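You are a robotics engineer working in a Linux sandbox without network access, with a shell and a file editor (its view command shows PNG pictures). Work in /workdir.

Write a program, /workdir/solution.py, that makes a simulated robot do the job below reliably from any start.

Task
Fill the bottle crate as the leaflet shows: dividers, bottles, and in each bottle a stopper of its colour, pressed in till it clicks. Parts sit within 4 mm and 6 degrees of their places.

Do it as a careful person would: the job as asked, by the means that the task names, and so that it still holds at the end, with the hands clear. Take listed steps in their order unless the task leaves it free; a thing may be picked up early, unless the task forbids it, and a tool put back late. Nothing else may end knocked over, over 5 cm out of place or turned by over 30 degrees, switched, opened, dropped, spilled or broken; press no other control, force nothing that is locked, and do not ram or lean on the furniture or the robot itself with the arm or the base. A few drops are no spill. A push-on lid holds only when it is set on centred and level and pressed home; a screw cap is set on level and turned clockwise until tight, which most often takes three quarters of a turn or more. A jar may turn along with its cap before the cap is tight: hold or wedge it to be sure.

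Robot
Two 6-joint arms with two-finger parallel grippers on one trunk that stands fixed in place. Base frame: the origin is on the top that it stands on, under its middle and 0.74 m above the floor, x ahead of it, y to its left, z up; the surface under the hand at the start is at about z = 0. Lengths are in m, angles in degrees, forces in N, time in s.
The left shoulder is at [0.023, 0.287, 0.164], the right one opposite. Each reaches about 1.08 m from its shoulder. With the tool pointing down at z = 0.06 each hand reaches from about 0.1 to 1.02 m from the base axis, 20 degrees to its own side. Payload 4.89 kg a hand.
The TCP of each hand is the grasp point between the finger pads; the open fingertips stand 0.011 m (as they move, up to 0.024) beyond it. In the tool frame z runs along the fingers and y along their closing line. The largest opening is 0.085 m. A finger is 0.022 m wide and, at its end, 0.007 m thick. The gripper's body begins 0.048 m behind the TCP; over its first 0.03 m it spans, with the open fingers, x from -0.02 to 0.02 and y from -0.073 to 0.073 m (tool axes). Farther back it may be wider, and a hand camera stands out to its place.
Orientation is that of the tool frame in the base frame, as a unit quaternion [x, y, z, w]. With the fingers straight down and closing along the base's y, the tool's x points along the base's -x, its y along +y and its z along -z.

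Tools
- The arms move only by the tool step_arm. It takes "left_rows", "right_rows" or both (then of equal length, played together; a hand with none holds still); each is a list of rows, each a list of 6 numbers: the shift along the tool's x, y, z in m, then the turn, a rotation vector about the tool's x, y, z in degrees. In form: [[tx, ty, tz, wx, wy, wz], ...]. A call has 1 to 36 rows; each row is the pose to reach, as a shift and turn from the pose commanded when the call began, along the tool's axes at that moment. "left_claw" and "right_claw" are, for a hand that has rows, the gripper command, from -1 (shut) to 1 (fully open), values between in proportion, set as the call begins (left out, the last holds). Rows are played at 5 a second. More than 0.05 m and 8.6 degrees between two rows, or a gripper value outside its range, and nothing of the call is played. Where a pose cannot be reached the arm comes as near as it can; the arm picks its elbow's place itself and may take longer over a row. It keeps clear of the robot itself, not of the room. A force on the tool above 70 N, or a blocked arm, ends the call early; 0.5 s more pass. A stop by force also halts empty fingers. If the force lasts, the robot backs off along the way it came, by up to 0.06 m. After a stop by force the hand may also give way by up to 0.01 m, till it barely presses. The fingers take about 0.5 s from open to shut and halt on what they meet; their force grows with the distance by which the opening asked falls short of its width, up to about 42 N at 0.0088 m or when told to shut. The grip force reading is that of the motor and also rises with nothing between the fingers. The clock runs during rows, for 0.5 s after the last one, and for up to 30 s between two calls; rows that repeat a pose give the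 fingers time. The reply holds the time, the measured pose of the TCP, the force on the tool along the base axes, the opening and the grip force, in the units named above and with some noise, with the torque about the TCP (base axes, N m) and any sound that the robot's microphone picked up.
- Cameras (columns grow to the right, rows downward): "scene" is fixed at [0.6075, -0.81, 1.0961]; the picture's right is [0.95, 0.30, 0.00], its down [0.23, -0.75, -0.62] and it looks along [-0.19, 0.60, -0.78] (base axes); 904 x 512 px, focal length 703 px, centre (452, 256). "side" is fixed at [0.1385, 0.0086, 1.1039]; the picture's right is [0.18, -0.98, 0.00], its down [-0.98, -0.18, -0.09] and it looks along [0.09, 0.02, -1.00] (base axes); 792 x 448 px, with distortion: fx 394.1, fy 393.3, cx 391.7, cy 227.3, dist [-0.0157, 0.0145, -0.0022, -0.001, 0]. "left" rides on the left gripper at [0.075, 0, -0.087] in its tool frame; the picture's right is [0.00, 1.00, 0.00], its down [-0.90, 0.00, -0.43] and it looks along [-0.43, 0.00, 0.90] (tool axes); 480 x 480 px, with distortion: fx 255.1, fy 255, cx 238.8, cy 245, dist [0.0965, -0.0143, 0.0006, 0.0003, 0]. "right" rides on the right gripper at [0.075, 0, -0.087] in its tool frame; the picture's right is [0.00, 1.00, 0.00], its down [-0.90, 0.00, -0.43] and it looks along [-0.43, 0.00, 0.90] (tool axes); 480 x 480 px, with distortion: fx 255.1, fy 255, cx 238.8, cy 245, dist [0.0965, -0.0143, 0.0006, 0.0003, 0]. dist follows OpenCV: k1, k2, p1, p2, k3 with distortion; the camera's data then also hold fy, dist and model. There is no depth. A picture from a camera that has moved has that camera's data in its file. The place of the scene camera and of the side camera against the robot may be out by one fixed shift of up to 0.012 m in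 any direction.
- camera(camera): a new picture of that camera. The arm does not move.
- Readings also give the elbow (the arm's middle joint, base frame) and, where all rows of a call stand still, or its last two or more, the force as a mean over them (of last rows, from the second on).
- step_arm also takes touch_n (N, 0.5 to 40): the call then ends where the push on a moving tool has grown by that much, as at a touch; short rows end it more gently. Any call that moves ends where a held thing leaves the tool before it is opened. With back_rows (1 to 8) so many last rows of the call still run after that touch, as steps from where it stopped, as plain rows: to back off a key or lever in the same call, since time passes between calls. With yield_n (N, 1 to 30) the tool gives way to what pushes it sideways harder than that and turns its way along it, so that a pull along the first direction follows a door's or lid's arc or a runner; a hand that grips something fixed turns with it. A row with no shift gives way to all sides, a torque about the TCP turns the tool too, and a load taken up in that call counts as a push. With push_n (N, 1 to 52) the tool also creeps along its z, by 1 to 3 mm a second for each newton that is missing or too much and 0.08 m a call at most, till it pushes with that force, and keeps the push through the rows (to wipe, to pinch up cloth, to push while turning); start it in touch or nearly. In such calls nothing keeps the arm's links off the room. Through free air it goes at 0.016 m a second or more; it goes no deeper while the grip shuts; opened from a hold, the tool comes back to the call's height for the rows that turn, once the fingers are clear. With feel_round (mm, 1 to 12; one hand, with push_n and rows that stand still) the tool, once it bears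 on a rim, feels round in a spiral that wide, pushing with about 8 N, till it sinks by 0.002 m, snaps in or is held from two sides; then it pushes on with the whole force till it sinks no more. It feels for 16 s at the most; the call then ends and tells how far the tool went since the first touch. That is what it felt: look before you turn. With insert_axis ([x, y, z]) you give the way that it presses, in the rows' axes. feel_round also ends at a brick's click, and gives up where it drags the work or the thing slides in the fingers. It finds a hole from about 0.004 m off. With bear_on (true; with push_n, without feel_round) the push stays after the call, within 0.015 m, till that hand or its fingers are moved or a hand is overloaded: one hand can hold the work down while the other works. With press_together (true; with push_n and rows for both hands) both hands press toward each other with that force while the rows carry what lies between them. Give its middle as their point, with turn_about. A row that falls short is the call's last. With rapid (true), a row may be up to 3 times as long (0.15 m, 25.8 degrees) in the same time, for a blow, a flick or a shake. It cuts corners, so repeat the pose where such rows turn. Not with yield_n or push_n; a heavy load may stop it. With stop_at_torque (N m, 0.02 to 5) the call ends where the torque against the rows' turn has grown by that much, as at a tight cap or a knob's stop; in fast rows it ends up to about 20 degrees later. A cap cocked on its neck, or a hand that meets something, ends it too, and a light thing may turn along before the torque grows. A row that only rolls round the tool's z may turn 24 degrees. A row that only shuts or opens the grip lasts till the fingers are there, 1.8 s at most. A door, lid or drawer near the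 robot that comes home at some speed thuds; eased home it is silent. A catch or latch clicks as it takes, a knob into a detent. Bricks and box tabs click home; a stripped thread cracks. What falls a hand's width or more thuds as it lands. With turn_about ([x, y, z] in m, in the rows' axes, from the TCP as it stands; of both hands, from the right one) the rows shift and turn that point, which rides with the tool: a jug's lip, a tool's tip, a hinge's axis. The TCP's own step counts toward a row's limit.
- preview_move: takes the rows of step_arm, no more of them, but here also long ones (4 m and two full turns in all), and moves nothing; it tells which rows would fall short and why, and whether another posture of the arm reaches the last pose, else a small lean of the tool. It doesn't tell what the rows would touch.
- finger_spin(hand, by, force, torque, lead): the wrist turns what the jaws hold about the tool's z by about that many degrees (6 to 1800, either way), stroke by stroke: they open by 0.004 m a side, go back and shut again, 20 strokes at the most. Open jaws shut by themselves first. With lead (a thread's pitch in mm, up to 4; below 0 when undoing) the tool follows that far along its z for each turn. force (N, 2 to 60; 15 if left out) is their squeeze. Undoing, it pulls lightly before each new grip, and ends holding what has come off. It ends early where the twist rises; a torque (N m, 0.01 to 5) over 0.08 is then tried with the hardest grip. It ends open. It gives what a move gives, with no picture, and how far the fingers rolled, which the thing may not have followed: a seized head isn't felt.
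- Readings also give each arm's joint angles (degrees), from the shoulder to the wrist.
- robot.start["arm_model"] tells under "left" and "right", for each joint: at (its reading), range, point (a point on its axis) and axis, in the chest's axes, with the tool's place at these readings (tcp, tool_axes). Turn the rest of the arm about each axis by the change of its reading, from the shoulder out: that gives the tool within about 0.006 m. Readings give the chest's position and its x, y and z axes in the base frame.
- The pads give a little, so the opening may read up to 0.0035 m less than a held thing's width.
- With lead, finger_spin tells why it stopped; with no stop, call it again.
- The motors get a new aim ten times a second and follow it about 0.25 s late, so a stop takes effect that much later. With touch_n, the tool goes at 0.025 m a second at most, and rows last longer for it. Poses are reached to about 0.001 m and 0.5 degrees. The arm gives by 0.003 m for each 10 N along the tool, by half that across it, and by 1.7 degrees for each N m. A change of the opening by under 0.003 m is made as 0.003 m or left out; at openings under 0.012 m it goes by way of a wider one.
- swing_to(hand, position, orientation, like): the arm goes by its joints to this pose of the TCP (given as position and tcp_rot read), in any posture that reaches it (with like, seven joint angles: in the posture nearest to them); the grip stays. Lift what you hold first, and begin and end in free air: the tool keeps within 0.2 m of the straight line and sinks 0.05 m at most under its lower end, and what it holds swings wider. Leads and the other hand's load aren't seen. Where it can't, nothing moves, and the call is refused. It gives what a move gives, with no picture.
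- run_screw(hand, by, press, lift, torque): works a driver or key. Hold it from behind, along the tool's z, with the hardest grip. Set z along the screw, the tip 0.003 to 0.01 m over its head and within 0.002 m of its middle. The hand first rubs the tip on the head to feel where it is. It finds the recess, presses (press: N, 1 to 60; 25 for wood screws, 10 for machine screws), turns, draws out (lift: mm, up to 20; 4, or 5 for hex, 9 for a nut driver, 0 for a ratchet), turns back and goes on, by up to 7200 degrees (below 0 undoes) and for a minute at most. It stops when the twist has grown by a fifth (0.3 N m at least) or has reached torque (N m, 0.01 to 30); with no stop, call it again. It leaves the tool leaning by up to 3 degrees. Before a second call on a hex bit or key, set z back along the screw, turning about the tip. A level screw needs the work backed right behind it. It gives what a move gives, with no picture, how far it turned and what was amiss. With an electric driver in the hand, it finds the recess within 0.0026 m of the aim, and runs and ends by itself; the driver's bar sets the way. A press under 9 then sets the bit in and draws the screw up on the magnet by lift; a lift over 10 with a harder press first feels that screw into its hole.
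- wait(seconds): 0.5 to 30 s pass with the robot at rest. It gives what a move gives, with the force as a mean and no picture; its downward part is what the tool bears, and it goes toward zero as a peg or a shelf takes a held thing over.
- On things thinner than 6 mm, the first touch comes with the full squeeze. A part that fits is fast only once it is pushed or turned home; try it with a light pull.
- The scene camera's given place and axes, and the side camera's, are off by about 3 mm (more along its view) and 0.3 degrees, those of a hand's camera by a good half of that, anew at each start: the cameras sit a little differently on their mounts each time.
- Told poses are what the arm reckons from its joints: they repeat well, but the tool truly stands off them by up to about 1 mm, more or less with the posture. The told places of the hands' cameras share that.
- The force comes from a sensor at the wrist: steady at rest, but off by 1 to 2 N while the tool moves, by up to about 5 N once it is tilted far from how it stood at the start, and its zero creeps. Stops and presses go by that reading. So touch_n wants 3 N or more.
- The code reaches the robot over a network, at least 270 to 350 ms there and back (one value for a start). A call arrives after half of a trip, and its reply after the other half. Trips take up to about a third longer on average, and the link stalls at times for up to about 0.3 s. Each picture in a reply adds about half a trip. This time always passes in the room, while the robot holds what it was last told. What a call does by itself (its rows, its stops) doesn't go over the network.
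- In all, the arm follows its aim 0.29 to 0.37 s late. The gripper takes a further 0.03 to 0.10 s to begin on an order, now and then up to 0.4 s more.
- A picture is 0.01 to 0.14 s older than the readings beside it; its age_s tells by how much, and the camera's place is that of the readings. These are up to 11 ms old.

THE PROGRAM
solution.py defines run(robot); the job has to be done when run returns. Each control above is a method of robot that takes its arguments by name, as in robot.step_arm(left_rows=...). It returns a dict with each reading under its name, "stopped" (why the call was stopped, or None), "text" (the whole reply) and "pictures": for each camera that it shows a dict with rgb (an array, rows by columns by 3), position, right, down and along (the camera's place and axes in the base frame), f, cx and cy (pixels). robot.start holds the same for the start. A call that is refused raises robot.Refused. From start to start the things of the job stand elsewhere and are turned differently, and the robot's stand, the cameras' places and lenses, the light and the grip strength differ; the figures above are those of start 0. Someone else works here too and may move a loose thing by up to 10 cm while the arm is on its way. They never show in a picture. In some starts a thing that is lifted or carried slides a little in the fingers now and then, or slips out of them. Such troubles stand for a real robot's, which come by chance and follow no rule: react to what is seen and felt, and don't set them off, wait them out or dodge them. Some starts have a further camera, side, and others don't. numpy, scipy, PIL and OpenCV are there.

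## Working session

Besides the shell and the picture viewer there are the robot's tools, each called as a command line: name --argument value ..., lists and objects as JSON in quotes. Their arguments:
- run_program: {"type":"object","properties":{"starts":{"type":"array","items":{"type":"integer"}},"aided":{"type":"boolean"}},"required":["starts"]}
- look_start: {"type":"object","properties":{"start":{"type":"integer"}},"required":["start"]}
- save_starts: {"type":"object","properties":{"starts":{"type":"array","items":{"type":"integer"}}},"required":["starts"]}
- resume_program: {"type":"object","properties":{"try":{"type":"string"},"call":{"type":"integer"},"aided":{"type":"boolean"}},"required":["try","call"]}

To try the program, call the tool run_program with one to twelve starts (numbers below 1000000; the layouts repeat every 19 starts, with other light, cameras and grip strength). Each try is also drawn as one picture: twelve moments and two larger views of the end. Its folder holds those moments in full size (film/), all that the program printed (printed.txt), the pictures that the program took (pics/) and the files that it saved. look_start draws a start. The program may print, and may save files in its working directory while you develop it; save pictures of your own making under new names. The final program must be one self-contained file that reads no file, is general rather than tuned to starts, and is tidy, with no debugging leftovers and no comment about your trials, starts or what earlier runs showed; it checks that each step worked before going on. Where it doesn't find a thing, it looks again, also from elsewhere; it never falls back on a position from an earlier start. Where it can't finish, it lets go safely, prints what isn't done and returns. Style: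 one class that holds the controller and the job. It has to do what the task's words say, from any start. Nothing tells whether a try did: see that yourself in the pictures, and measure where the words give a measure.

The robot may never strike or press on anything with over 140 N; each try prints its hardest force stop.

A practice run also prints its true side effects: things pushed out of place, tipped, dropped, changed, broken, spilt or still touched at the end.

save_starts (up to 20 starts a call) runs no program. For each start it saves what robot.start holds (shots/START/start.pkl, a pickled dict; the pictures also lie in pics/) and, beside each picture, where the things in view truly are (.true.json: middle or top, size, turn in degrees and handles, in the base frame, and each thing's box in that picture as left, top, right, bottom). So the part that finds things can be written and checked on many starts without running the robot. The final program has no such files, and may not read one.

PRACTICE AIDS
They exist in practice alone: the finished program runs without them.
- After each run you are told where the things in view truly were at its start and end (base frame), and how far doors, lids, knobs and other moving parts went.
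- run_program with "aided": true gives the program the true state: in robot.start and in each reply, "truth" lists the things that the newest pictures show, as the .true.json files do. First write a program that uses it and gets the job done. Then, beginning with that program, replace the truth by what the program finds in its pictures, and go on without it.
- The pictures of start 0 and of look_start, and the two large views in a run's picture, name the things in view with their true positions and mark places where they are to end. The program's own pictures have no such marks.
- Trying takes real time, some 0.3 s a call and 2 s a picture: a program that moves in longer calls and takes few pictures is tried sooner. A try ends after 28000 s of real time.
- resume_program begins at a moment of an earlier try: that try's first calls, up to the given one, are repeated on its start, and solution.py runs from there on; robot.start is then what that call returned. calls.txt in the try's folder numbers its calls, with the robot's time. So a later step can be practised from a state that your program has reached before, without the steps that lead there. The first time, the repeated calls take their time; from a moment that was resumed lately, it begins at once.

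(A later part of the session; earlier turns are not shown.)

```bash
cd /workdir && ./mk && awk 'length>110' solution.py | wc -l && grep -n "^class \|^def " solution.py && grep -n -i "truth\|open(\|pickle\|debug\|start[0-9]\|trial" solution.py; python3 -m pyflakes solution.py 2>&1 | head; cp solution.py v/final_d.py; rm -rf v/src_ctx15; cp -r src v/src_ctx15; wc -l solution.py; cat src/10_arm.py
```

```text
0
15:class CrateFiller:
2091:def run(robot):
python3.13: No module named pyflakes
2092 solution.py
    # ------------------------------------------------------------------ kinematics

    def joints_for(self, hand, poses):
        """Joint angles (elbow up) for a stack of tool poses; NaN where out of reach."""
        poses = np.reshape(poses, (-1, 4, 4))
        mirror = self.mirror[hand]
        tool_x, tool_z = poses[:, :3, 0] * mirror, poses[:, :3, 2] * mirror
        wrist = (poses[:, :3, 3] - self.foot[hand]) * mirror - self.WRIST_TO_TCP * tool_z
        with np.errstate(invalid="ignore"):
            pan = (np.arctan2(wrist[:, 1], wrist[:, 0])
                   - np.arcsin(self.WRIST_SIDE / np.hypot(wrist[:, 0], wrist[:, 1])))
            out = np.c_[np.cos(pan), np.sin(pan), 0 * pan]
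            side = np.c_[-np.sin(pan), np.cos(pan), 0 * pan]
            link = np.cross(tool_z, side)
            link /= np.linalg.norm(link, axis=1, keepdims=True)
            end = wrist - self.WRIST_LINK * link
            far, high = np.sum(end * out, 1), end[:, 2] - self.SHOULDER_HEIGHT
            upper, fore = self.UPPER_ARM, self.FOREARM
            elbow = np.arccos((far ** 2 + high ** 2 - upper ** 2 - fore ** 2) / (2 * upper * fore))
            lift = np.arctan2(far, high) - np.arctan2(fore * np.sin(elbow),
                                                      upper + fore * np.cos(elbow))
            bend = lift + elbow - np.arctan2(-link[:, 2], np.sum(link * out, 1))
            swing = np.arccos(np.sum(tool_z * side, 1))
            roll = np.arctan2(np.sum(tool_x * np.cross(link, tool_z), 1), -np.sum(tool_x * link, 1))
            joints = np.degrees(np.c_[pan, lift, elbow, bend, swing, roll])
            low, high = self.joint_range[hand]
            usable = np.all((joints > low + 3) & (joints < high - 3), axis=1)
            usable &= (np.abs(joints[:, 2] - 80) < 68) & (np.abs(joints[:, 4] - 90) < 68)
        joints[~usable] = np.nan
        return joints

    def skeleton(self, hand, joints):
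        """Tool poses, and the links as (start, end, radius), for a stack of joint angles."""
        pan, lift, elbow, bend, swing, roll = np.radians(np.reshape(joints, (-1, 6))).T[..., None]
        mirror, up = self.mirror[hand], np.array([0, 0, 1.0])
        out = np.c_[np.cos(pan), np.sin(pan), 0 * pan] * mirror
        side = np.c_[-np.sin(pan), np.cos(pan), 0 * pan] * mirror
        foot = self.foot[hand] + 0 * out
        shoulder = foot + self.SHOULDER_HEIGHT * up
        knee = shoulder + self.UPPER_ARM * (np.sin(lift) * out + np.cos(lift) * up)
        end = knee + self.FOREARM * (np.sin(lift + elbow) * out + np.cos(lift + elbow) * up)
        pitch = lift + elbow - bend
        link = np.cos(pitch) * out - np.sin(pitch) * up
        below = -np.sin(pitch) * out - np.cos(pitch) * up
        tool_z = np.sin(swing) * below + np.cos(swing) * side
        across = np.sin(swing) * side - np.cos(swing) * below
        tool_x = np.sin(roll) * across - np.cos(roll) * link
        corner = end + self.WRIST_SIDE * side
        wrist = corner + self.WRIST_LINK * link
        poses = np.tile(np.eye(4), (len(out), 1, 1))
        poses[:, :3] = np.stack([tool_x, np.cross(tool_z, tool_x), tool_z,
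                                 wrist + self.WRIST_TO_TCP * tool_z], axis=2)
        links = [(foot + 0.03 * up, shoulder, 0.068),
                 (shoulder, shoulder + 0.138 * side, 0.082),
                 (shoulder + 0.138 * side, knee + 0.138 * side, 0.055),
                 (knee + 0.02 * side, knee + 0.15 * side, 0.064),
                 (knee + 0.007 * side, end + 0.007 * side, 0.069),
                 (end, corner, 0.047),
                 (corner - 0.02 * link, wrist, 0.047),
                 (wrist - 0.02 * tool_z, wrist + 0.1 * tool_z, 0.045)]
        return poses, links

    def measured(self, hand):
        frame = self.pose(self.state[hand + "_position"])
        frame[:3, :3] = Rotation.from_quat(self.state[hand + "_tcp_rot"]).as_matrix()
        return frame

    def joints(self, hand):
        return np.delete(self.state[hand + "_joint angles"], 2).astype(float)

    def opening(self, hand):
        return self.state[hand + "_gripper_width"]

    @staticmethod
    def fingertip(opening):
        """How far the fingertips stand beyond the TCP at this opening."""
        return 0.024 - 0.057 * (1 - np.sqrt(1 - ((opening / 2 - 0.005) / 0.057) ** 2))

    # ------------------------------------------------------------------ clearance

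    @classmethod
    def gripper_spheres(cls, opening):
        """The gripper with its camera as rows of x, y, z and radius, in the tool frame."""
        tip, half = cls.fingertip(opening), opening / 2
        spheres = [(0, 0, z, 0.04) for z in (-0.105, -0.135)]
        spheres += [(0, y, -0.071, 0.024) for y in (-0.02, 0, 0.02)]
        spheres += [(0.08, y, -0.094, 0.021) for y in (-0.012, 0.012)]
        spheres += [(-0.044, y, z, 0.02) for y in (-0.015, 0.015) for z in (-0.087, -0.108)]
        for s in (-1, 1):
            spheres += [(x, s * (half + r), tip - z, r) for x in (-0.0075, 0, 0.0075)
                        for z, r in ((0.0035, 0.004), (0.011, 0.0048), (0.02, 0.006), (0.03, 0.007))]
            spheres += [(x, s * (half + y), tip - 0.046, 0.012)
                        for x in (-0.008, 0.008) for y in (0.008, 0.021)]
            spheres += [(0, s * (half / 2 + 0.035), tip / 2 - 0.058, 0.02),
                        (0, s * 0.053, -0.085, 0.02)]
        return np.array(spheres)

    @staticmethod
    def part_spheres(thing):
        """A part as spheres in its own frame."""
        if thing.kind == "bottle":
            return np.array([(0, 0, z, 0.025) for z in (0.025, 0.05, 0.07, 0.09)]
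                            + [(x, y, 0.008, 0.008) for x in (-0.012, 0.012) for y in (-0.012, 0.012)]
                            + [(0, 0, 0.137, 0.016)])
        if thing.kind == "stopper":
            return np.array([(0, 0, 0.009, 0.009), (0, 0, 0.02, 0.015)])
        return np.array([(x, 0, z, 0.004) for x in np.linspace(-0.06, 0.06, 7)
                         for z in (0.004, 0.032, 0.06)])

    def solids_of(self, thing):
        """A thing as rounded boxes: (frame, half sizes, radius)."""
        def box(size):
            return [(thing.pose @ self.pose((0, 0, size[2] / 2)), size / 2, 0)]

        def rod(low, high, radius):
            return thing.pose @ self.pose((0, 0, (low + high) / 2)), (0, 0, (high - low) / 2), radius

        if thing.kind == "bottle":
            return [rod(0.015, 0.09, 0.026), rod(0.11, 0.144, 0.016)]
        if thing.kind == "stopper":
            return [rod(0.009, 0.015, 0.009),
                    (thing.pose @ self.pose((0, 0, 0.022)), (0.005, 0.005, 0), 0.0105)]
        if thing.kind == "leaflet":
            length, depth, height = self.LEAFLET
            slope = self.pose((0, 0, height / 2), 90, -np.degrees(np.arctan2(height, depth)))
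            return [(thing.pose @ slope, (np.hypot(depth, height) / 2, length / 2, 0), 0.004),
                    (thing.pose @ self.pose((0, depth / 4, 0.06)), (length / 2, depth / 4, 0.06), 0)]
        return box({"crate": self.CRATE, "divider": self.DIVIDER,
                    "rack": self.RACK, "block": self.BLOCK}[thing.kind])

    def fixed_solids(self):
        """The mast between the two arms: its foot, its plate, its leaning rod and its head."""
        return [(self.pose((0, 0, 0.02)), (0.02, 0.02, 0.03), 0.035),
                (self.pose((-0.02, 0, 0.1)), (0.092, 0.03, 0.017), 0.003),
                (self.pose((-0.107, 0, 0.55), 0, -13.4), (0, 0, 0.47), 0.028),
                (self.pose((-0.13, 0, 0.9)), (0, 0, 0.2), 0.12)]

    def arm_spheres(self, hand, joints, opening, load=None):
        """Spheres that cover the links and those that cover gripper and load, and the links."""
        poses, links = self.skeleton(hand, joints)
        body = []
        for start, end, radius in links[1:]:
            count = int(np.linalg.norm(end[0] - start[0]) / 0.045) + 2
            centres = np.linspace(start, end, count, axis=1)
            body.append(np.dstack([centres, np.full(centres.shape[:2], radius + 0.002)]))
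        local = self.gripper_spheres(opening)
        if load is not None:
            carried = self.part_spheres(load.thing)
            local = np.r_[local, np.c_[self.apply(load.grip, carried[:, :3]), carried[:, 3]]]
        centres = local[:, :3] @ poses[:, :3, :3].transpose(0, 2, 1) + poses[:, None, :3, 3]
        tool = np.dstack([centres, np.broadcast_to(local[:, 3], centres.shape[:2])])
        return np.concatenate(body, axis=1), tool, links

    def arm_extent(self, hand):
        body, tool, _ = self.arm_spheres(hand, self.joints(hand), self.opening(hand))
        spheres = np.r_[body[0], tool[0]]
        return np.max(spheres[:, :2] + spheres[:, 3:], axis=0)

    @staticmethod
    def gap_to_link(spheres, start, end, radius):
        """For each posture the smallest gap between its spheres and a link."""
        along = (end - start)[:, None]
        rel = spheres[..., :3] - start[:, None]
        share = np.clip(np.sum(rel * along, -1) / np.sum(along ** 2, -1), 0, 1)
        gaps = np.linalg.norm(rel - share[..., None] * along, axis=-1) - spheres[..., 3]
        return gaps.min(axis=1) - radius

    def room_at(self, points, ignore=()):
        """The distance from each point to the nearest thing."""
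        solids = self.fixed_solids()
        for thing in self.things:
            if thing not in ignore:
                solids += self.solids_of(thing)
        return self.gap_to(points, solids)

    @staticmethod
    def gap_to(points, solids):
        """The distance from each point to the nearest of some rounded boxes."""
        room = np.full(points.shape[:-1], np.inf)
        for frame, half, radius in solids:
            outside = np.maximum(np.abs((points - frame[:3, 3]) @ frame[:3, :3]) - half, 0)
            room = np.minimum(room, np.sqrt(np.einsum("...k,...k->...", outside, outside)) - radius)
        return room

    def clearance(self, hand, joints, opening=None, load=None, ignore=(), other=True):
        """The smallest gap to anything, for a stack of joint angles; -1 where out of reach.

        other: True for the other arm as it stands, its joint angles, or None for its foot alone.
        """
        joints = np.reshape(joints, (-1, 6))
        result = np.full(len(joints), -1.0)
        usable = ~np.isnan(joints[:, 0])
        if not usable.any():
            return result
        opening = self.opening(hand) if opening is None else opening
        body, tool, links = self.arm_spheres(hand, joints[usable], opening, load)
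        spheres = np.concatenate([body, tool], axis=1)
        centres, radii = spheres[..., :3], spheres[..., 3]
        gaps = [np.min(self.walls - centres[..., :2] - radii[..., None], axis=(1, 2)),
                np.min(centres[..., 2] - radii, axis=1) + 0.008]
        gaps.append(np.min(self.room_at(centres, (*ignore, load and load.thing)) - radii, axis=1))
        front = np.concatenate([body[:, -8:], tool], axis=1)
        gaps += [self.gap_to_link(front, *link) - 0.016 for link in links[:3]]
        gaps += [self.gap_to_link(tool, start, end, 0.051) for start, end, _ in links[4:6]]
        second = self.other(hand)
        frames, far_links = self.skeleton(second, self.joints(second) if other is True or other is None
                                          else other)
        tcp, axis = frames[:, :3, 3], frames[:, :3, 2]
        far_links.append((tcp - 0.03 * axis, tcp - 0.09 * axis, 0.1))
        if self.held[second]:
            far_links.append((tcp, (frames @ self.held[second].grip)[:, :3, 3], 0.035))
        gaps += [self.gap_to_link(spheres, *link) - 0.012
                 for link in far_links[:1 if other is None else None]]
        result[usable] = np.min(gaps, axis=0)
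        return result

    def can_swing(self, hand, pans, load=None):
        """Which of these angles the shoulder gets to without sweeping through a tall thing."""
        every = np.arange(-180, 181)
        start, end, radius = self.skeleton(hand, every[:, None] * np.eye(6)[0])[1][1]
        room = self.room_at(np.linspace(start, end, 8), [load and load.thing]).min(axis=0) - radius
        now = self.joints(hand)[0]
        blocked = every[room < min(0.006, np.interp(now, every, room) - 0.001)]
        low, high = max(blocked[blocked < now], default=-180), min(blocked[blocked > now], default=180)
        return (pans > low) & (pans < high)

    def other(self, hand):
        return self.HANDS[1 - self.HANDS.index(hand)]

    # ------------------------------------------------------------------ paths

    @staticmethod
    def joint_line(start, end, step=2.0):
        span = np.max(np.abs(end - start) * [1, 1, 1, 0.5, 0.5, 0.25])
        return np.linspace(start, end, int(span / step) + 2)

    def find_path(self, hand, start, goal, **scene):
        """Corners of a free path in joint space, or None. A bottle stays upright on it."""
        load = scene.get("load")
        ends = self.clearance(hand, [start, goal], **scene)
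        if ends[1] < 0:
            return None
        needs = np.minimum(ends - 0.002, 0.02)

        def free(a, b):
            line = self.joint_line(a, b)
            poses = self.skeleton(hand, line)[0]
            usable = np.all(np.abs(self.joints_for(hand, poses) - line) < 1, axis=1)
            if not usable[-1] or not usable[np.argmax(usable):].all():
                return False
            if load is not None and load.thing.kind == "bottle":
                tilts = self.tilt_of(poses @ load.grip)
                if tilts.max() > max(10, tilts[0] + 1, tilts[-1] + 1):
                    return False
            away = np.linalg.norm(poses[:, None, :3, 3] - tips, axis=2)
            wanted = np.minimum(0.02, np.min(needs + 0.1 * np.maximum(away - 0.03, 0), axis=1))
            return np.all(self.clearance(hand, line, **scene) >= wanted)

        first, last = self.skeleton(hand, [start, goal])[0]
        tips = np.array([first[:3, 3], last[:3, 3]])
        if free(start, goal):
            return [start, goal]
        for height in np.arange(max(tips[:, 2]), 0.5, 0.035):
            a, b = self.joints_for(hand, [self.raised(p, height - p[2, 3]) for p in (first, last)])
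            if not np.isnan(a + b).any() and free(a, b) and free(start, a) and free(b, goal):
                return [start, a, b, goal]
        trees = [[[start]], [[goal]]]
        for _ in range(250):
            via = self.random_posture(hand, start, goal)
            if self.clearance(hand, via, **scene)[0] < 0.02:
                continue
            joined = []
            for tree in trees:
                nearest = sorted(tree, key=lambda path: np.abs(path[-1] - via)[:3].sum())[:2]
                branch = next((path for path in [tree[0]] + nearest[:len(tree) - 1]
                               if free(path[-1], via)), None)
                if branch is not None:
                    tree.append(branch + [via])
                    joined.append(branch)
            if len(joined) == 2:
                return joined[0] + [via] + joined[1][::-1]
        return None

    def random_posture(self, hand, start, goal):
        """A posture near one of the two given ones, or a high one between them."""
        share = np.clip(self.random.uniform(-0.5, 1.5), 0, 1)
        near = start + share * (goal - start)
        via = near + self.random.normal(size=6) * [20, 15, 20, 0, 0, 40] * self.random.uniform(0.2, 1.3)
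        if self.random.uniform() < 0.4:
            via[1:3] = self.random.choice(self.HIGH_POSTURES)
        low, high = self.joint_range[hand]
        via = np.clip(via, low + 4, high - 4)
        via[3] += via[1] + via[2] - near[1] - near[2]
        return via

    # ------------------------------------------------------------------ moving

    def play(self, hand, poses, opening=None, **options):
        """Moves the tool through the poses, one a row. Returns why it stopped, or None."""
        stopped = None
        while len(poses) and not stopped:
            rows = np.array([self.offset(self.aim[hand], pose) for pose in poses[:36]])
            count = np.argmax(np.r_[np.linalg.norm(rows[:, 3:], axis=1) > 170, True])
            part, poses = poses[:count], poses[count:]
            call = {hand + "_rows": rows[:count].tolist()}
            if opening is not None:
                call[hand + "_claw"] = float(np.clip(2 * opening / self.FULL_OPENING - 1, -1, 1))
            self.state = self.robot.step_arm(**call, **options)
            stopped = self.state["stopped"]
            self.clicks += bool(re.search(r"heard:.*(snap|click)", self.state["text"]))
            strayed = np.linalg.norm(self.offset(part[-1], self.measured(hand))[:3]) > 0.0025
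            self.aim[hand] = self.measured(hand) if stopped or strayed else part[-1]
        load = self.held[hand]
        if load and self.opening(hand) < 0.6 * load.hold.width:
            load.thing.pose = self.aim[hand] @ load.grip
            self.lose(hand, load.thing, "slipped out of the fingers", load.place)
        return stopped

    def lose(self, hand, part, how, seat_pose=None):
        """Notes that a part has fallen, perhaps into its seat, and ends the present step."""
        self.held[hand], self.lost = None, (hand, part, seat_pose)
        self.fallen.add((part.kind, part.colour))
        self.forget(part)
        raise RuntimeError(f"the {part.kind} {how}")

    def move(self, hand, goal, stride=0.025, **options):
        """A straight move that starts and ends gently."""
        offset = self.offset(self.aim[hand], goal)
        count = int(1.5 * max(np.linalg.norm(offset[:3]) / stride, np.linalg.norm(offset[3:]) / 8)) + 1
        t = np.arange(1, count + 1) / count
        return self.play(hand, self.between(self.aim[hand], goal, t * t * (3 - 2 * t)), **options)

    def feel(self, hand, goals, stride, touch):
        """A slow move to a pose, or through several, that ends at a touch. Returns the way left."""
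        corners, poses = [self.aim[hand], *np.reshape(goals, (-1, 4, 4))], []
        for start, end in zip(corners, corners[1:]):
            count = int(np.linalg.norm(self.offset(start, end) / [1, 1, 1, 600, 600, 600]) / stride) + 1
            poses += list(self.between(start, end, np.arange(1, count + 1) / count))
        stopped = self.play(hand, poses, touch_n=touch)
        return np.linalg.norm(self.offset(self.aim[hand], corners[-1])[:3]) if stopped else 0

    def set_fingers(self, hand, opening):
        self.play(hand, [self.aim[hand]] * 3, opening)

    def accepts(self, hand, path):
        """Whether the robot's own check lets the arm go along a path."""
        line = np.concatenate([self.joint_line(a, b) for a, b in zip(path, path[1:])])
        picks = np.unique(np.linspace(0, len(line) - 1, 36).astype(int))
        rows = np.array([self.offset(self.aim[hand], p) for p in self.skeleton(hand, line[picks])[0]])
        for before, turn in zip(rows[:, 3:], rows[1:, 3:]):
            if np.linalg.norm(turn - before) > 180:
                turn -= 360 * self.unit(turn)
        try:
            return "fall short" not in self.robot.preview_move(**{hand + "_rows": rows.tolist()})["text"]
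        except self.robot.Refused:
            return False

    def follow(self, hand, path, opening=None):
        """Plays a path that is given by its corners in joint space."""
        stride = 0.03 if self.held[hand] else 0.045
        poses = []
        for start, end in zip(path, path[1:]):
            fine = self.skeleton(hand, np.linspace(start, end, 121))[0]
            shift = np.linalg.norm(np.diff(fine[:, :3, 3], axis=0), axis=1)
            turn = Rotation.from_matrix(fine[:-1, :3, :3].transpose(0, 2, 1) @ fine[1:, :3, :3])
            rows = np.r_[0, np.cumsum(np.maximum(shift / stride, np.degrees(turn.magnitude()) / 7.5))]
            if rows[-1] > 0.01:
                pace = np.r_[0.35, 0.7, np.ones(max(int(np.ceil(rows[-1] - 2.1)), 0)), 0.7, 0.35]
                shares = np.interp(np.cumsum(pace) / pace.sum(), rows / rows[-1], np.linspace(0, 1, 121))
                poses += list(self.skeleton(hand, start + shares[:, None] * (end - start))[0])
        if not poses:
            poses = [self.aim[hand]] * (opening is not None)
        if not poses:
            return
        stopped = self.play(hand, poses, opening)
        if stopped or np.linalg.norm(self.measured(hand)[:3, 3] - poses[-1][:3, 3]) > 0.006:
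            raise RuntimeError(f"the {hand} arm did not get where it was sent ({stopped or 'fell short'})")

    def posture(self, hand):
        """The joint angles of the pose last commanded."""
        joints = self.joints_for(hand, self.aim[hand])[0]
        return self.joints(hand) if np.isnan(joints[0]) else joints

    def rest_postures(self, hand):
        """Postures with the hand high up, those nearest to the present one first."""
        now = self.posture(hand)
        postures = np.array([(pan, lift, elbow, lift + elbow, 90, np.clip(now[5], -150, 150))
                             for pan in range(-150, 121, 15)
                             for lift, elbow in self.HIGH_POSTURES])
        postures = postures[self.can_swing(hand, postures[:, 0])]
        postures = postures[self.clearance(hand, postures, other=None) > 0.015]
        return postures[np.argsort(np.abs(postures - now)[:, :3] @ [1, 0.5, 0.25])]

    def room_for(self, hand, joints, **scene):
        """A path that takes the other arm clear of these postures, or None.

        The first posture is the present one. It needs no more room if the other arm stays where it is.
        """
        second = self.other(hand)
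        alone = np.minimum(self.clearance(hand, joints, other=None, **scene), 0.025)

        def gaps(posture):
            return self.clearance(hand, joints, other=posture, **scene)

        def lets_pass(posture):
            return gaps(posture) >= np.minimum(alone, 0.001)

        now = self.posture(second)
        lack = np.max(alone - gaps(now))
        if lack > 0:
            postures = self.rest_postures(second)
            postures = postures[self.clearance(second, postures) > 0.015]
            lacks = np.array([np.max(alone - gaps(posture)) for posture in postures])
            for index in np.argsort(np.ceil(np.maximum(lacks, 0) / 0.005), kind="stable")[:4]:
                if lacks[index] < lack and lets_pass(postures[index]).all():
                    path = self.find_path(second, now, postures[index])
                    if path and self.accepts(second, path):
                        return path
        return [now] if lets_pass(now)[1:].all() else None

    def rate(self, hand, tracks, **scene):
        """The cost of each track, a row of tool poses: lower with more room, infinite if blocked."""
        count, length = tracks.shape[:2]
        joints = self.joints_for(hand, tracks)
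        joints[~self.can_swing(hand, joints[:, 0], scene.get("load"))] = np.nan
        gaps = self.clearance(hand, joints, other=None, **scene).reshape(count, length).min(axis=1)
        costs = (np.abs(joints[::length] - self.posture(hand)) @ [2, 1, 1, 1, 1, 1.5]) / 1000
        costs += 1.5 * np.clip(1 - gaps / 0.025, 0, 1) ** 2 + (180 - self.tilt_of(tracks[:, -1])) / 60
        for failed_hand, failed in self.failed_poses:
            alike = np.linalg.norm((tracks[:, 0] - failed)[:, :3] * [1, 1, 1, 10], axis=(1, 2)) < 0.5
            costs += alike * (failed_hand == hand)
        return np.where(gaps > 0.003, costs, np.inf)

    @staticmethod
    def option(hand, track, cost, opening=None, ignore=(), onward=None, **more):
        """Something that a hand could go and do.

        track: the tool poses that it takes. opening: that of the fingers, if it is to change.
        ignore: the things that it may touch there. onward: the pose to which it goes afterwards.
        """
        return SimpleNamespace(hand=hand, track=track, cost=cost, opening=opening, ignore=ignore,
                               onward=track[0] if onward is None else onward, **more)

    def go_to_best(self, options):
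        """Takes a hand to the start of the cheapest option's track that has a free path.

        The other arm makes room if it has to. Returns that option, or None.
        """
        effort = dict.fromkeys(self.HANDS, 0)
        for option in sorted(options, key=lambda o: o.cost):
            hand, opening, ignore = option.hand, option.opening, option.ignore
            if np.isinf(option.cost) or effort[hand] >= 48:
                continue
            start, track = self.posture(hand), self.joints_for(hand, option.track)
            scene = dict(opening=opening, load=self.held[hand])
            least_room = self.room_for(hand, np.r_[[start], track], ignore=ignore, **scene)
            alone = least_room and self.find_path(hand, start, track[0], other=None, **scene)
            effort[hand] += 8 if least_room else 1
            if not alone:
                continue
            way = np.concatenate([*(self.joint_line(a, b, 8) for a, b in zip(alone, alone[1:])), track])
            onward = self.joints_for(hand, option.onward)[0]
            for needed in (np.r_[way, self.joint_line(track[0], onward, 8)], way, None):
                room = least_room if needed is None else self.room_for(hand, needed, ignore=ignore, **scene)
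                path = room and self.find_path(hand, start, track[0], other=room[-1], **scene)
                if path:
                    self.follow(self.other(hand), room)
                    if not self.accepts(hand, [*path, track[-1]]):
                        break
                    self.last_pose = hand, option.track[0]
                    self.follow(hand, path, opening)
                    return option
        return None
```

run_program --starts '[120,121,122,123,124]'

```text
start 120: the program ran to its end; ended at 696 s after 332 calls; force stops 0; side effects: none; picture: runs/062_start120/film.png
truly, at the start (base frame, m): slotted divider middle [0.469, -0.242, 0.044], turned -1.0 degrees; slotted divider middle [0.468, -0.298, 0.044], turned -1.0 degrees; cream liqueur bottle middle [0.451, 0.023, 0.075], turned 23.0 degrees; cream liqueur bottle middle [0.364, 0.107, 0.075], turned 115.0 degrees; red liqueur bottle middle [0.257, 0.2, 0.075], turned -90.0 degrees; red liqueur bottle middle [0.425, 0.304, 0.075], turned 136.0 degrees; green liqueur bottle middle [0.218, 0.279, 0.075], turned 162.0 degrees; green liqueur bottle middle [0.155, -0.034, 0.075], turned 8.0 degrees; cream stopper middle [0.218, -0.504, 0.015], turned 51.0 degrees; cream stopper middle [0.46, -0.051, 0.015], turned -83.0 degrees; red stopper middle [0.399, -0.396, 0.015], turned -75.0 degrees; red stopper middle [0.111, -0.278, 0.015], turned 30.0 degrees; green stopper middle [0.084, -0.182, 0.015], turned -126.0 degrees; green stopper middle [0.364, -0.325, 0.015], turned -129.0 degrees; leaflet middle [0.608, 0.127, 0.133], turned -88.0 degrees; divider rack middle [0.468, -0.27, 0.013], turned -1.0 degrees
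truly, at the end (base frame, m): slotted divider middle [0.309, -0.029, 0.04], turned 0.0 degrees; slotted divider middle [0.309, -0.091, 0.04], turned 0.0 degrees; cream liqueur bottle middle [0.341, 0.002, 0.083], turned 30.0 degrees; cream liqueur bottle middle [0.279, 0.003, 0.083], turned 109.0 degrees; red liqueur bottle middle [0.343, -0.061, 0.083], turned -158.0 degrees; red liqueur bottle middle [0.279, -0.062, 0.083], turned 112.0 degrees; green liqueur bottle middle [0.28, -0.123, 0.083], turned 129.0 degrees; green liqueur bottle middle [0.342, -0.124, 0.083], turned -17.0 degrees; cream stopper middle [0.279, 0.003, 0.159], turned 31.0 degrees; cream stopper middle [0.341, 0.002, 0.159], turned -61.0 degrees; red stopper middle [0.343, -0.061, 0.159], turned -40.0 degrees; red stopper middle [0.279, -0.062, 0.159], turned 53.0 degrees; green stopper middle [0.342, -0.124, 0.159], turned -105.0 degrees; green stopper middle [0.28, -0.123, 0.159], turned -104.0 degrees; bottle crate middle [0.309, -0.06, 0.035], turned -90.0 degrees
The crate is filled.

start 121: the program ran to its end; ended at 694 s after 325 calls; force stops 0; side effects: none; picture: runs/062_start121/film.png
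truly, at the start (base frame, m): slotted divider middle [0.487, -0.328, 0.044], turned -17.0 degrees; slotted divider middle [0.47, -0.382, 0.044], turned -17.0 degrees; cream liqueur bottle middle [0.378, 0.211, 0.075], turned -17.0 degrees; cream liqueur bottle middle [0.098, 0.083, 0.075], turned 113.0 degrees; red liqueur bottle middle [0.185, 0.053, 0.075], turned -30.0 degrees; red liqueur bottle middle [0.412, 0.052, 0.075], turned -105.0 degrees; green liqueur bottle middle [0.495, 0.024, 0.075], turned -174.0 degrees; green liqueur bottle middle [0.263, 0.26, 0.075], turned 98.0 degrees; cream stopper middle [0.459, -0.457, 0.015], turned -138.0 degrees; cream stopper middle [0.485, -0.201, 0.015], turned 116.0 degrees; red stopper middle [0.336, -0.25, 0.015], turned 125.0 degrees; red stopper middle [0.447, -0.257, 0.015], turned 34.0 degrees; green stopper middle [0.155, -0.138, 0.015], turned -14.0 degrees; green stopper middle [0.265, -0.256, 0.015], turned 58.0 degrees; leaflet middle [0.661, 0.035, 0.133], turned -94.0 degrees; bottle crate middle [0.36, -0.11, 0.035], turned -90.0 degrees
truly, at the end (base frame, m): slotted divider middle [0.356, -0.141, 0.04], turned 0.0 degrees; slotted divider middle [0.357, -0.079, 0.04], turned -1.0 degrees; cream liqueur bottle middle [0.327, -0.046, 0.083], turned -35.0 degrees; cream liqueur bottle middle [0.389, -0.048, 0.083], turned 74.0 degrees; red liqueur bottle middle [0.326, -0.11, 0.083], turned -61.0 degrees; red liqueur bottle middle [0.388, -0.108, 0.083], turned -149.0 degrees; green liqueur bottle middle [0.387, -0.172, 0.083], turned 171.0 degrees; green liqueur bottle middle [0.326, -0.171, 0.083], turned 60.0 degrees; cream stopper middle [0.389, -0.048, 0.159], turned -118.0 degrees;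 cream stopper middle [0.327, -0.046, 0.159], turned 137.0 degrees; red stopper middle [0.326, -0.11, 0.159], turned 81.0 degrees; red stopper middle [0.388, -0.108, 0.159], turned 70.0 degrees; green stopper middle [0.387, -0.172, 0.159], turned -1.0 degrees; green stopper middle [0.326, -0.171, 0.159], turned 24.0 degrees; bottle crate middle [0.357, -0.11, 0.035], turned -90.0 degrees
The crate is filled.

start 122: the program ran to its end; ended at 804 s after 367 calls; force stops 0; side effects: none; picture: runs/062_start122/film.png
truly, at the start (base frame, m): slotted divider middle [0.498, -0.195, 0.044], turned -2.0 degrees; slotted divider middle [0.496, -0.251, 0.044], turned -2.0 degrees; cream liqueur bottle middle [0.225, 0.37, 0.075], turned -14.0 degrees; cream liqueur bottle middle [0.288, 0.224, 0.075], turned -92.0 degrees; red liqueur bottle middle [0.521, 0.171, 0.075], turned 83.0 degrees; red liqueur bottle middle [0.501, -0.101, 0.075], turned -32.0 degrees; green liqueur bottle middle [0.213, 0.149, 0.075], turned -115.0 degrees; green liqueur bottle middle [0.424, 0.494, 0.075], turned -165.0 degrees; cream stopper middle [0.226, -0.397, 0.015], turned 91.0 degrees; cream stopper middle [0.138, -0.233, 0.015], turned 110.0 degrees; red stopper middle [0.534, -0.32, 0.015], turned -111.0 degrees; red stopper middle [0.191, -0.091, 0.015], turned 67.0 degrees; green stopper middle [0.048, -0.192, 0.015], turned -46.0 degrees; green stopper middle [0.25, -0.143, 0.015], turned 24.0 degrees; leaflet middle [0.661, 0.143, 0.133], turned -90.0 degrees; divider rack middle [0.497, -0.223, 0.013], turned -2.0 degrees
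truly, at the end (base frame, m): slotted divider middle [0.358, -0.042, 0.04], turned 0.0 degrees; slotted divider middle [0.359, 0.02, 0.04], turned 0.0 degrees; cream liqueur bottle middle [0.329, 0.05, 0.083], turned -34.0 degrees; cream liqueur bottle middle [0.391, 0.053, 0.083], turned -102.0 degrees; red liqueur bottle middle [0.328, -0.012, 0.083], turned 78.0 degrees; red liqueur bottle middle [0.39, -0.01, 0.083], turned 27.0 degrees; green liqueur bottle middle [0.391, -0.072, 0.083], turned -140.0 degrees; green liqueur bottle middle [0.326, -0.073, 0.083], turned 112.0 degrees; cream stopper middle [0.329, 0.05, 0.159], turned 115.0 degrees; cream stopper middle [0.391, 0.053, 0.159], turned 138.0 degrees; red stopper middle [0.328, -0.012, 0.159], turned 102.0 degrees; red stopper middle [0.39, -0.01, 0.159], turned 138.0 degrees; green stopper middle [0.326, -0.073, 0.159], turned -42.0 degrees; green stopper middle [0.391, -0.072, 0.159], turned 51.0 degrees; bottle crate middle [0.359, -0.011, 0.035], turned -90.0 degrees
Trying again: the fingers did not close on the stopper.
Trying again: the stopper does not show where it should be.
The crate is filled.

start 123: the program ran to its end; ended at 667 s after 324 calls; force stops 0; side effects: none; picture: runs/062_start123/film.png
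truly, at the start (base frame, m): slotted divider middle [0.563, -0.183, 0.044], turned 29.0 degrees; slotted divider middle [0.59, -0.232, 0.044], turned 29.0 degrees; cream liqueur bottle middle [0.162, -0.15, 0.075], turned -94.0 degrees; cream liqueur bottle middle [0.459, 0.362, 0.075], turned -156.0 degrees; red liqueur bottle middle [0.267, 0.269, 0.075], turned -49.0 degrees; red liqueur bottle middle [0.434, 0.247, 0.075], turned -76.0 degrees; green liqueur bottle middle [0.424, 0.17, 0.075], turned -179.0 degrees; green liqueur bottle middle [0.191, -0.043, 0.075], turned 130.0 degrees; cream stopper middle [0.404, -0.161, 0.015], turned 113.0 degrees; cream stopper middle [0.282, -0.16, 0.015], turned -46.0 degrees; red stopper middle [0.489, -0.329, 0.015], turned -101.0 degrees; red stopper middle [0.112, -0.309, 0.015], turned 157.0 degrees; green stopper middle [0.552, -0.106, 0.015], turned 106.0 degrees; green stopper middle [0.198, -0.218, 0.015], turned -14.0 degrees; leaflet middle [0.631, 0.19, 0.133], turned -86.0 degrees; divider rack middle [0.576, -0.207, 0.013], turned 29.0 degrees
truly, at the end (base frame, m): slotted divider middle [0.359, 0.02, 0.04], turned 0.0 degrees; slotted divider middle [0.359, -0.041, 0.04], turned 0.0 degrees; cream liqueur bottle middle [0.389, 0.052, 0.083], turned -57.0 degrees; cream liqueur bottle middle [0.328, 0.05, 0.083], turned 152.0 degrees; red liqueur bottle middle [0.328, -0.011, 0.083], turned -74.0 degrees; red liqueur bottle middle [0.391, -0.01, 0.083], turned -151.0 degrees; green liqueur bottle middle [0.329, -0.072, 0.083], turned 149.0 degrees; green liqueur bottle middle [0.39, -0.073, 0.083], turned 140.0 degrees; cream stopper middle [0.328, 0.05, 0.159], turned 58.0 degrees; cream stopper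 middle [0.389, 0.052, 0.159], turned -19.0 degrees; red stopper middle [0.391, -0.01, 0.159], turned -98.0 degrees; red stopper middle [0.328, -0.011, 0.159], turned -163.0 degrees; green stopper middle [0.39, -0.073, 0.159], turned 109.0 degrees; green stopper middle [0.329, -0.072, 0.159], turned -9.0 degrees; bottle crate middle [0.359, -0.01, 0.035], turned -90.0 degrees
The crate is filled.

start 124: the program ran to its end; ended at 795 s after 375 calls; force stops 0; side effects: none; picture: runs/062_start124/film.png
truly, at the start (base frame, m): slotted divider middle [0.563, -0.244, 0.044], turned 13.0 degrees; slotted divider middle [0.576, -0.299, 0.044], turned 13.0 degrees; cream liqueur bottle middle [0.229, -0.024, 0.075], turned 110.0 degrees; cream liqueur bottle middle [0.382, 0.252, 0.075], turned 94.0 degrees; red liqueur bottle middle [0.228, 0.247, 0.075], turned -38.0 degrees; red liqueur bottle middle [0.499, 0.069, 0.075], turned -14.0 degrees; green liqueur bottle middle [0.254, 0.332, 0.075], turned 105.0 degrees; green liqueur bottle middle [0.337, 0.056, 0.075], turned -89.0 degrees; cream stopper middle [0.449, -0.283, 0.015], turned -73.0 degrees; cream stopper middle [0.21, -0.387, 0.015], turned -159.0 degrees; red stopper middle [0.462, -0.376, 0.015], turned -59.0 degrees; red stopper middle [0.485, -0.053, 0.015], turned 162.0 degrees; green stopper middle [0.328, -0.532, 0.015], turned -14.0 degrees; green stopper middle [0.229, -0.197, 0.015], turned -29.0 degrees; leaflet middle [0.658, 0.057, 0.133], turned -87.0 degrees; divider rack middle [0.57, -0.271, 0.013], turned 13.0 degrees
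truly, at the end (base frame, m): slotted divider middle [0.359, -0.079, 0.04], turned 0.0 degrees; slotted divider middle [0.359, -0.141, 0.04], turned 0.0 degrees; cream liqueur bottle middle [0.39, -0.048, 0.083], turned 88.0 degrees; cream liqueur bottle middle [0.329, -0.048, 0.083], turned 81.0 degrees; red liqueur bottle middle [0.329, -0.11, 0.083], turned -76.0 degrees; red liqueur bottle middle [0.39, -0.11, 0.083], turned -60.0 degrees; green liqueur bottle middle [0.329, -0.173, 0.083], turned 75.0 degrees; green liqueur bottle middle [0.39, -0.173, 0.083], turned -126.0 degrees; cream stopper middle [0.39, -0.048, 0.159], turned -13.0 degrees; cream stopper middle [0.329, -0.048, 0.159], turned 176.0 degrees; red stopper middle [0.39, -0.11, 0.159], turned -29.0 degrees; red stopper middle [0.329, -0.11, 0.159], turned 126.0 degrees; green stopper middle [0.329, -0.173, 0.159], turned 95.0 degrees; green stopper middle [0.39, -0.173, 0.159], turned 31.0 degrees; bottle crate middle [0.359, -0.11, 0.035], turned -90.0 degrees; stopper block middle [0.314, -0.385, 0.01], turned -90.0 degrees
Trying again: the divider slipped out of the fingers.
Trying again: the left arm did not get where it was sent (fell short).
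Trying again: the stopper does not show where it should be.
The crate is filled.
```

```bash
cd /workdir && ls runs/062_start124 && cat runs/062_start124/printed.txt && head -c 1500 runs/062_start124/calls.txt; cat replay.py
```

```text
calls.txt
film
film.png
pics
printed.txt
solution.py
Trying again: the divider slipped out of the fingers.
Trying again: the left arm did not get where it was sent (fell short).
Trying again: the stopper does not show where it should be.
The crate is filled.
1 0.3 s preview_move
2 3.2 s step_arm
3 3.5 s camera
4 5.0 s preview_move
5 7.3 s step_arm
6 7.6 s camera
7 11.3 s preview_move
8 14.1 s step_arm
9 14.4 s camera
10 16.1 s preview_move
11 19.8 s step_arm
12 20.1 s camera
13 21.2 s preview_move
14 23.4 s step_arm
15 23.7 s camera
16 24.7 s preview_move
17 28.1 s step_arm
18 28.4 s camera
19 30.5 s preview_move
20 34.2 s step_arm
21 34.5 s camera
22 36.0 s preview_move
23 44.2 s step_arm
24 45.3 s step_arm
25 45.6 s camera
26 47.9 s preview_move
27 51.4 s step_arm
28 51.7 s camera
29 54.0 s step_arm
30 56.9 s step_arm
31 58.6 s step_arm
32 60.4 s step_arm
33 62.1 s step_arm
34 63.6 s step_arm
35 66.4 s wait
36 67.5 s preview_move
37 70.4 s step_arm
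38 70.8 s camera
39 72.6 s preview_move
40 74.5 s step_arm
41 74.8 s camera
42 77.5 s preview_move
43 82.6 s step_arm
44 82.9 s camera
45 86.5 s preview_move
46 90.2 s step_arm
47 90.5 s camera
48 94.9 s step_arm
49 97.9 s step_arm
50 99.6 s step_arm
51 101.3 s step_arm
52 101.7 s preview_move
53 105.6 s step_arm
54 105.9 s camera
55 108.5 s step_arm
56 116.6 s step_arm
57 117.9 s step_arm
58 122.0 s step_arm
59 124.7 s step_arm
60 126.4 s step_arm
61 128.3 s step_arm
62 128.6 s camera
63 129.8 s preview_move
64 131.5 s step_arm
65 136.2 s step_arm
66 137.9 s step_arm
67 138.4 s preview_move
68 141.2 s step_arm
69 141.5 s camera
70 145.6 s step_arm
71 148.5 s step_arm
72 150.2 s step_arm
73 151.9 s step_arm
74 152.2 s preview_move
75 156.1 s step_arm
76 156.4 s camera
77 159.3 s step"""replays the pictures of an unaided run through the map: python3 replay.py RUNDIR count"""
import sys,glob,json,pickle,re,numpy as np,cv2
from types import SimpleNamespace as NS
from scipy.spatial.transform import Rotation as R
import core,data
def pics(path):
    out=[]
    for f in sorted(glob.glob(path+'/pics/*.png')):
        if f.split('/')[-1].startswith('000'): continue
        p=json.load(open(f[:-3]+'json')); p['file']=f; p['hand']=f[:-4].split('_')[-1]; out.append(p)
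    return out
def make(path,cls=core.CrateFiller):
    s=re.search(r'start(\d+)',path).group(1); start=pickle.load(open(f'shots/{s}/start.pkl','rb'))
    rob=NS(start=start); c=cls(rob); c.state={k:v for k,v in start.items()}; return c
def show(c,p,opening=0.0852):
    h=p['hand']; p['rgb']=cv2.imread(p['file'])[...,::-1].copy()
    tool=c.lens_pose(p)@np.linalg.inv(c.told_mount[h]); q=c.joints_for(h,tool)[0]
    if not np.isnan(q[0]): c.state[h+'_joint angles']=np.insert(q,2,0).tolist()
    c.state[h+'_gripper_width']=opening
    c.robot.camera=lambda camera:dict(pictures={h:p}); return c.look(h)
if __name__=='__main__':
    c=make(sys.argv[1]); nm=lambda x:f"{x.colour or ''} {x.kind}#{x.serial} {np.round(x.pose[:2,3],3).tolist()} y{c.yaw_of(x.pose):.0f} q{x.quality:.2f}"
    for p in pics(sys.argv[1])[:int(sys.argv[2])]:
        b=list(c.things); v=show(c,p); print(p['file'].split('/')[-1],np.round(c.table_edges,2).tolist(),np.round(c.table_tones[p['hand']][-1:],2).tolist())
        for x in b:
            if x not in c.things: print('   gone',nm(x))
        for x in c.things:
            if x not in b: print('   new',nm(x))
```

View /workdir/runs/062_start124/film.png

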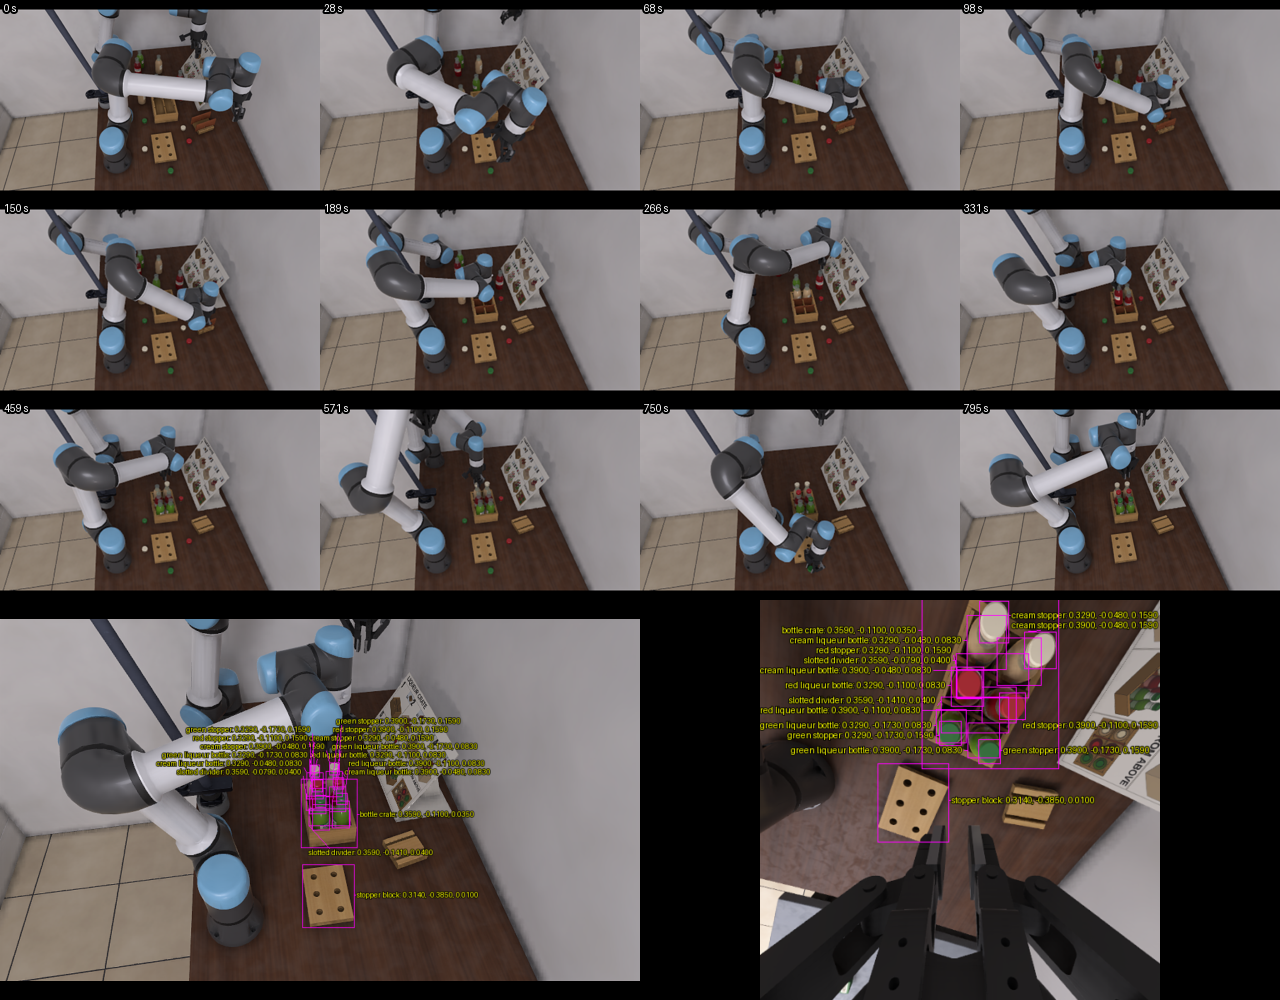

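```bash
cd /workdir && grep -l "did not get where" runs/0[3-6]*/log.txt; for f in $(grep -l "did not get where" runs/0[4-6]*/log.txt); do echo == $f; grep -B4 -A2 "did not get where" $f | cut -c1-330; done | head -80
```

```text
runs/045_start82/log.txt
runs/045_start86/log.txt
== runs/045_start82/log.txt
RESULT stopper cream [-0.062, 0.031] True
STEP stopper cream [-0.062, -0.031] cpu 45
    #220 t484.0 r n10 {} [0.1062, -0.1848, 0.4092] e [-0.3, -0.2, 0.9, -0.1, 0.0, 0.3] F [0.0, 0.4, 0.8] T [-0.06, 0.02, -0.01] w 0.0 
    #222 t490.6 l n26 {'left_claw': 0.08} [0.2219, -0.4897, 0.0918] e [4.2, 5.0, 1.0, -0.1, 0.2, 0.2] F [-0.1, 0.6, -0.2] T [-0.09, 0.0, 0.05] w 0.0465 
Trying again: the left arm did not get where it was sent: None.
    #223 t492.3 l n3 {'left_claw': 0.42} [0.2219, -0.4898, 0.0917] e [0.0, -0.1, 0.1, 0.0, -0.0, -0.1] F [0.1, 0.4, -0.7] T [-0.08, 0.03, 0.05] w 0.0605 
    #224 t493.5 l n1 {} [0.2219, -0.4898, 0.0917] e [0.0, -0.1, 0.1, 0.0, -0.0, -0.1] F [-0.2, 0.4, -0.5] T [-0.07, 0.0, 0.05] w 0.0605 
== runs/045_start86/log.txt
RESULT stopper cream [-0.062, 0.031] True
STEP stopper cream [-0.062, -0.031] cpu 48
    #200 t431.8 r n15 {} [0.1229, -0.2257, 0.6618] e [-1.6, 2.5, -0.9, -0.0, 0.1, -0.0] F [0.6, 0.1, 0.5] T [-0.05, 0.12, 0.03] w 0.0 
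    #202 t437.8 l n24 {'left_claw': 0.08} [0.2348, -0.3843, 0.0898] e [6.9, 1.0, 0.1, 0.1, 0.4, -0.1] F [0.8, 0.8, 0.6] T [-0.11, 0.07, 0.02] w 0.0464 
Trying again: the left arm did not get where it was sent: None.
    #203 t439.4 l n3 {'left_claw': 0.42} [0.2348, -0.3842, 0.0897] e [0.0, -0.1, 0.1, -0.0, -0.0, -0.0] F [0.6, 1.1, 0.4] T [-0.14, 0.06, 0.03] w 0.0604 
    #204 t440.6 l n1 {} [0.2349, -0.384, 0.0919] e [0.1, -0.3, -0.3, -0.0, -0.0, -0.0] F [0.5, 1.0, -0.1] T [-0.13, 0.07, 0.05] w 0.0604 
```

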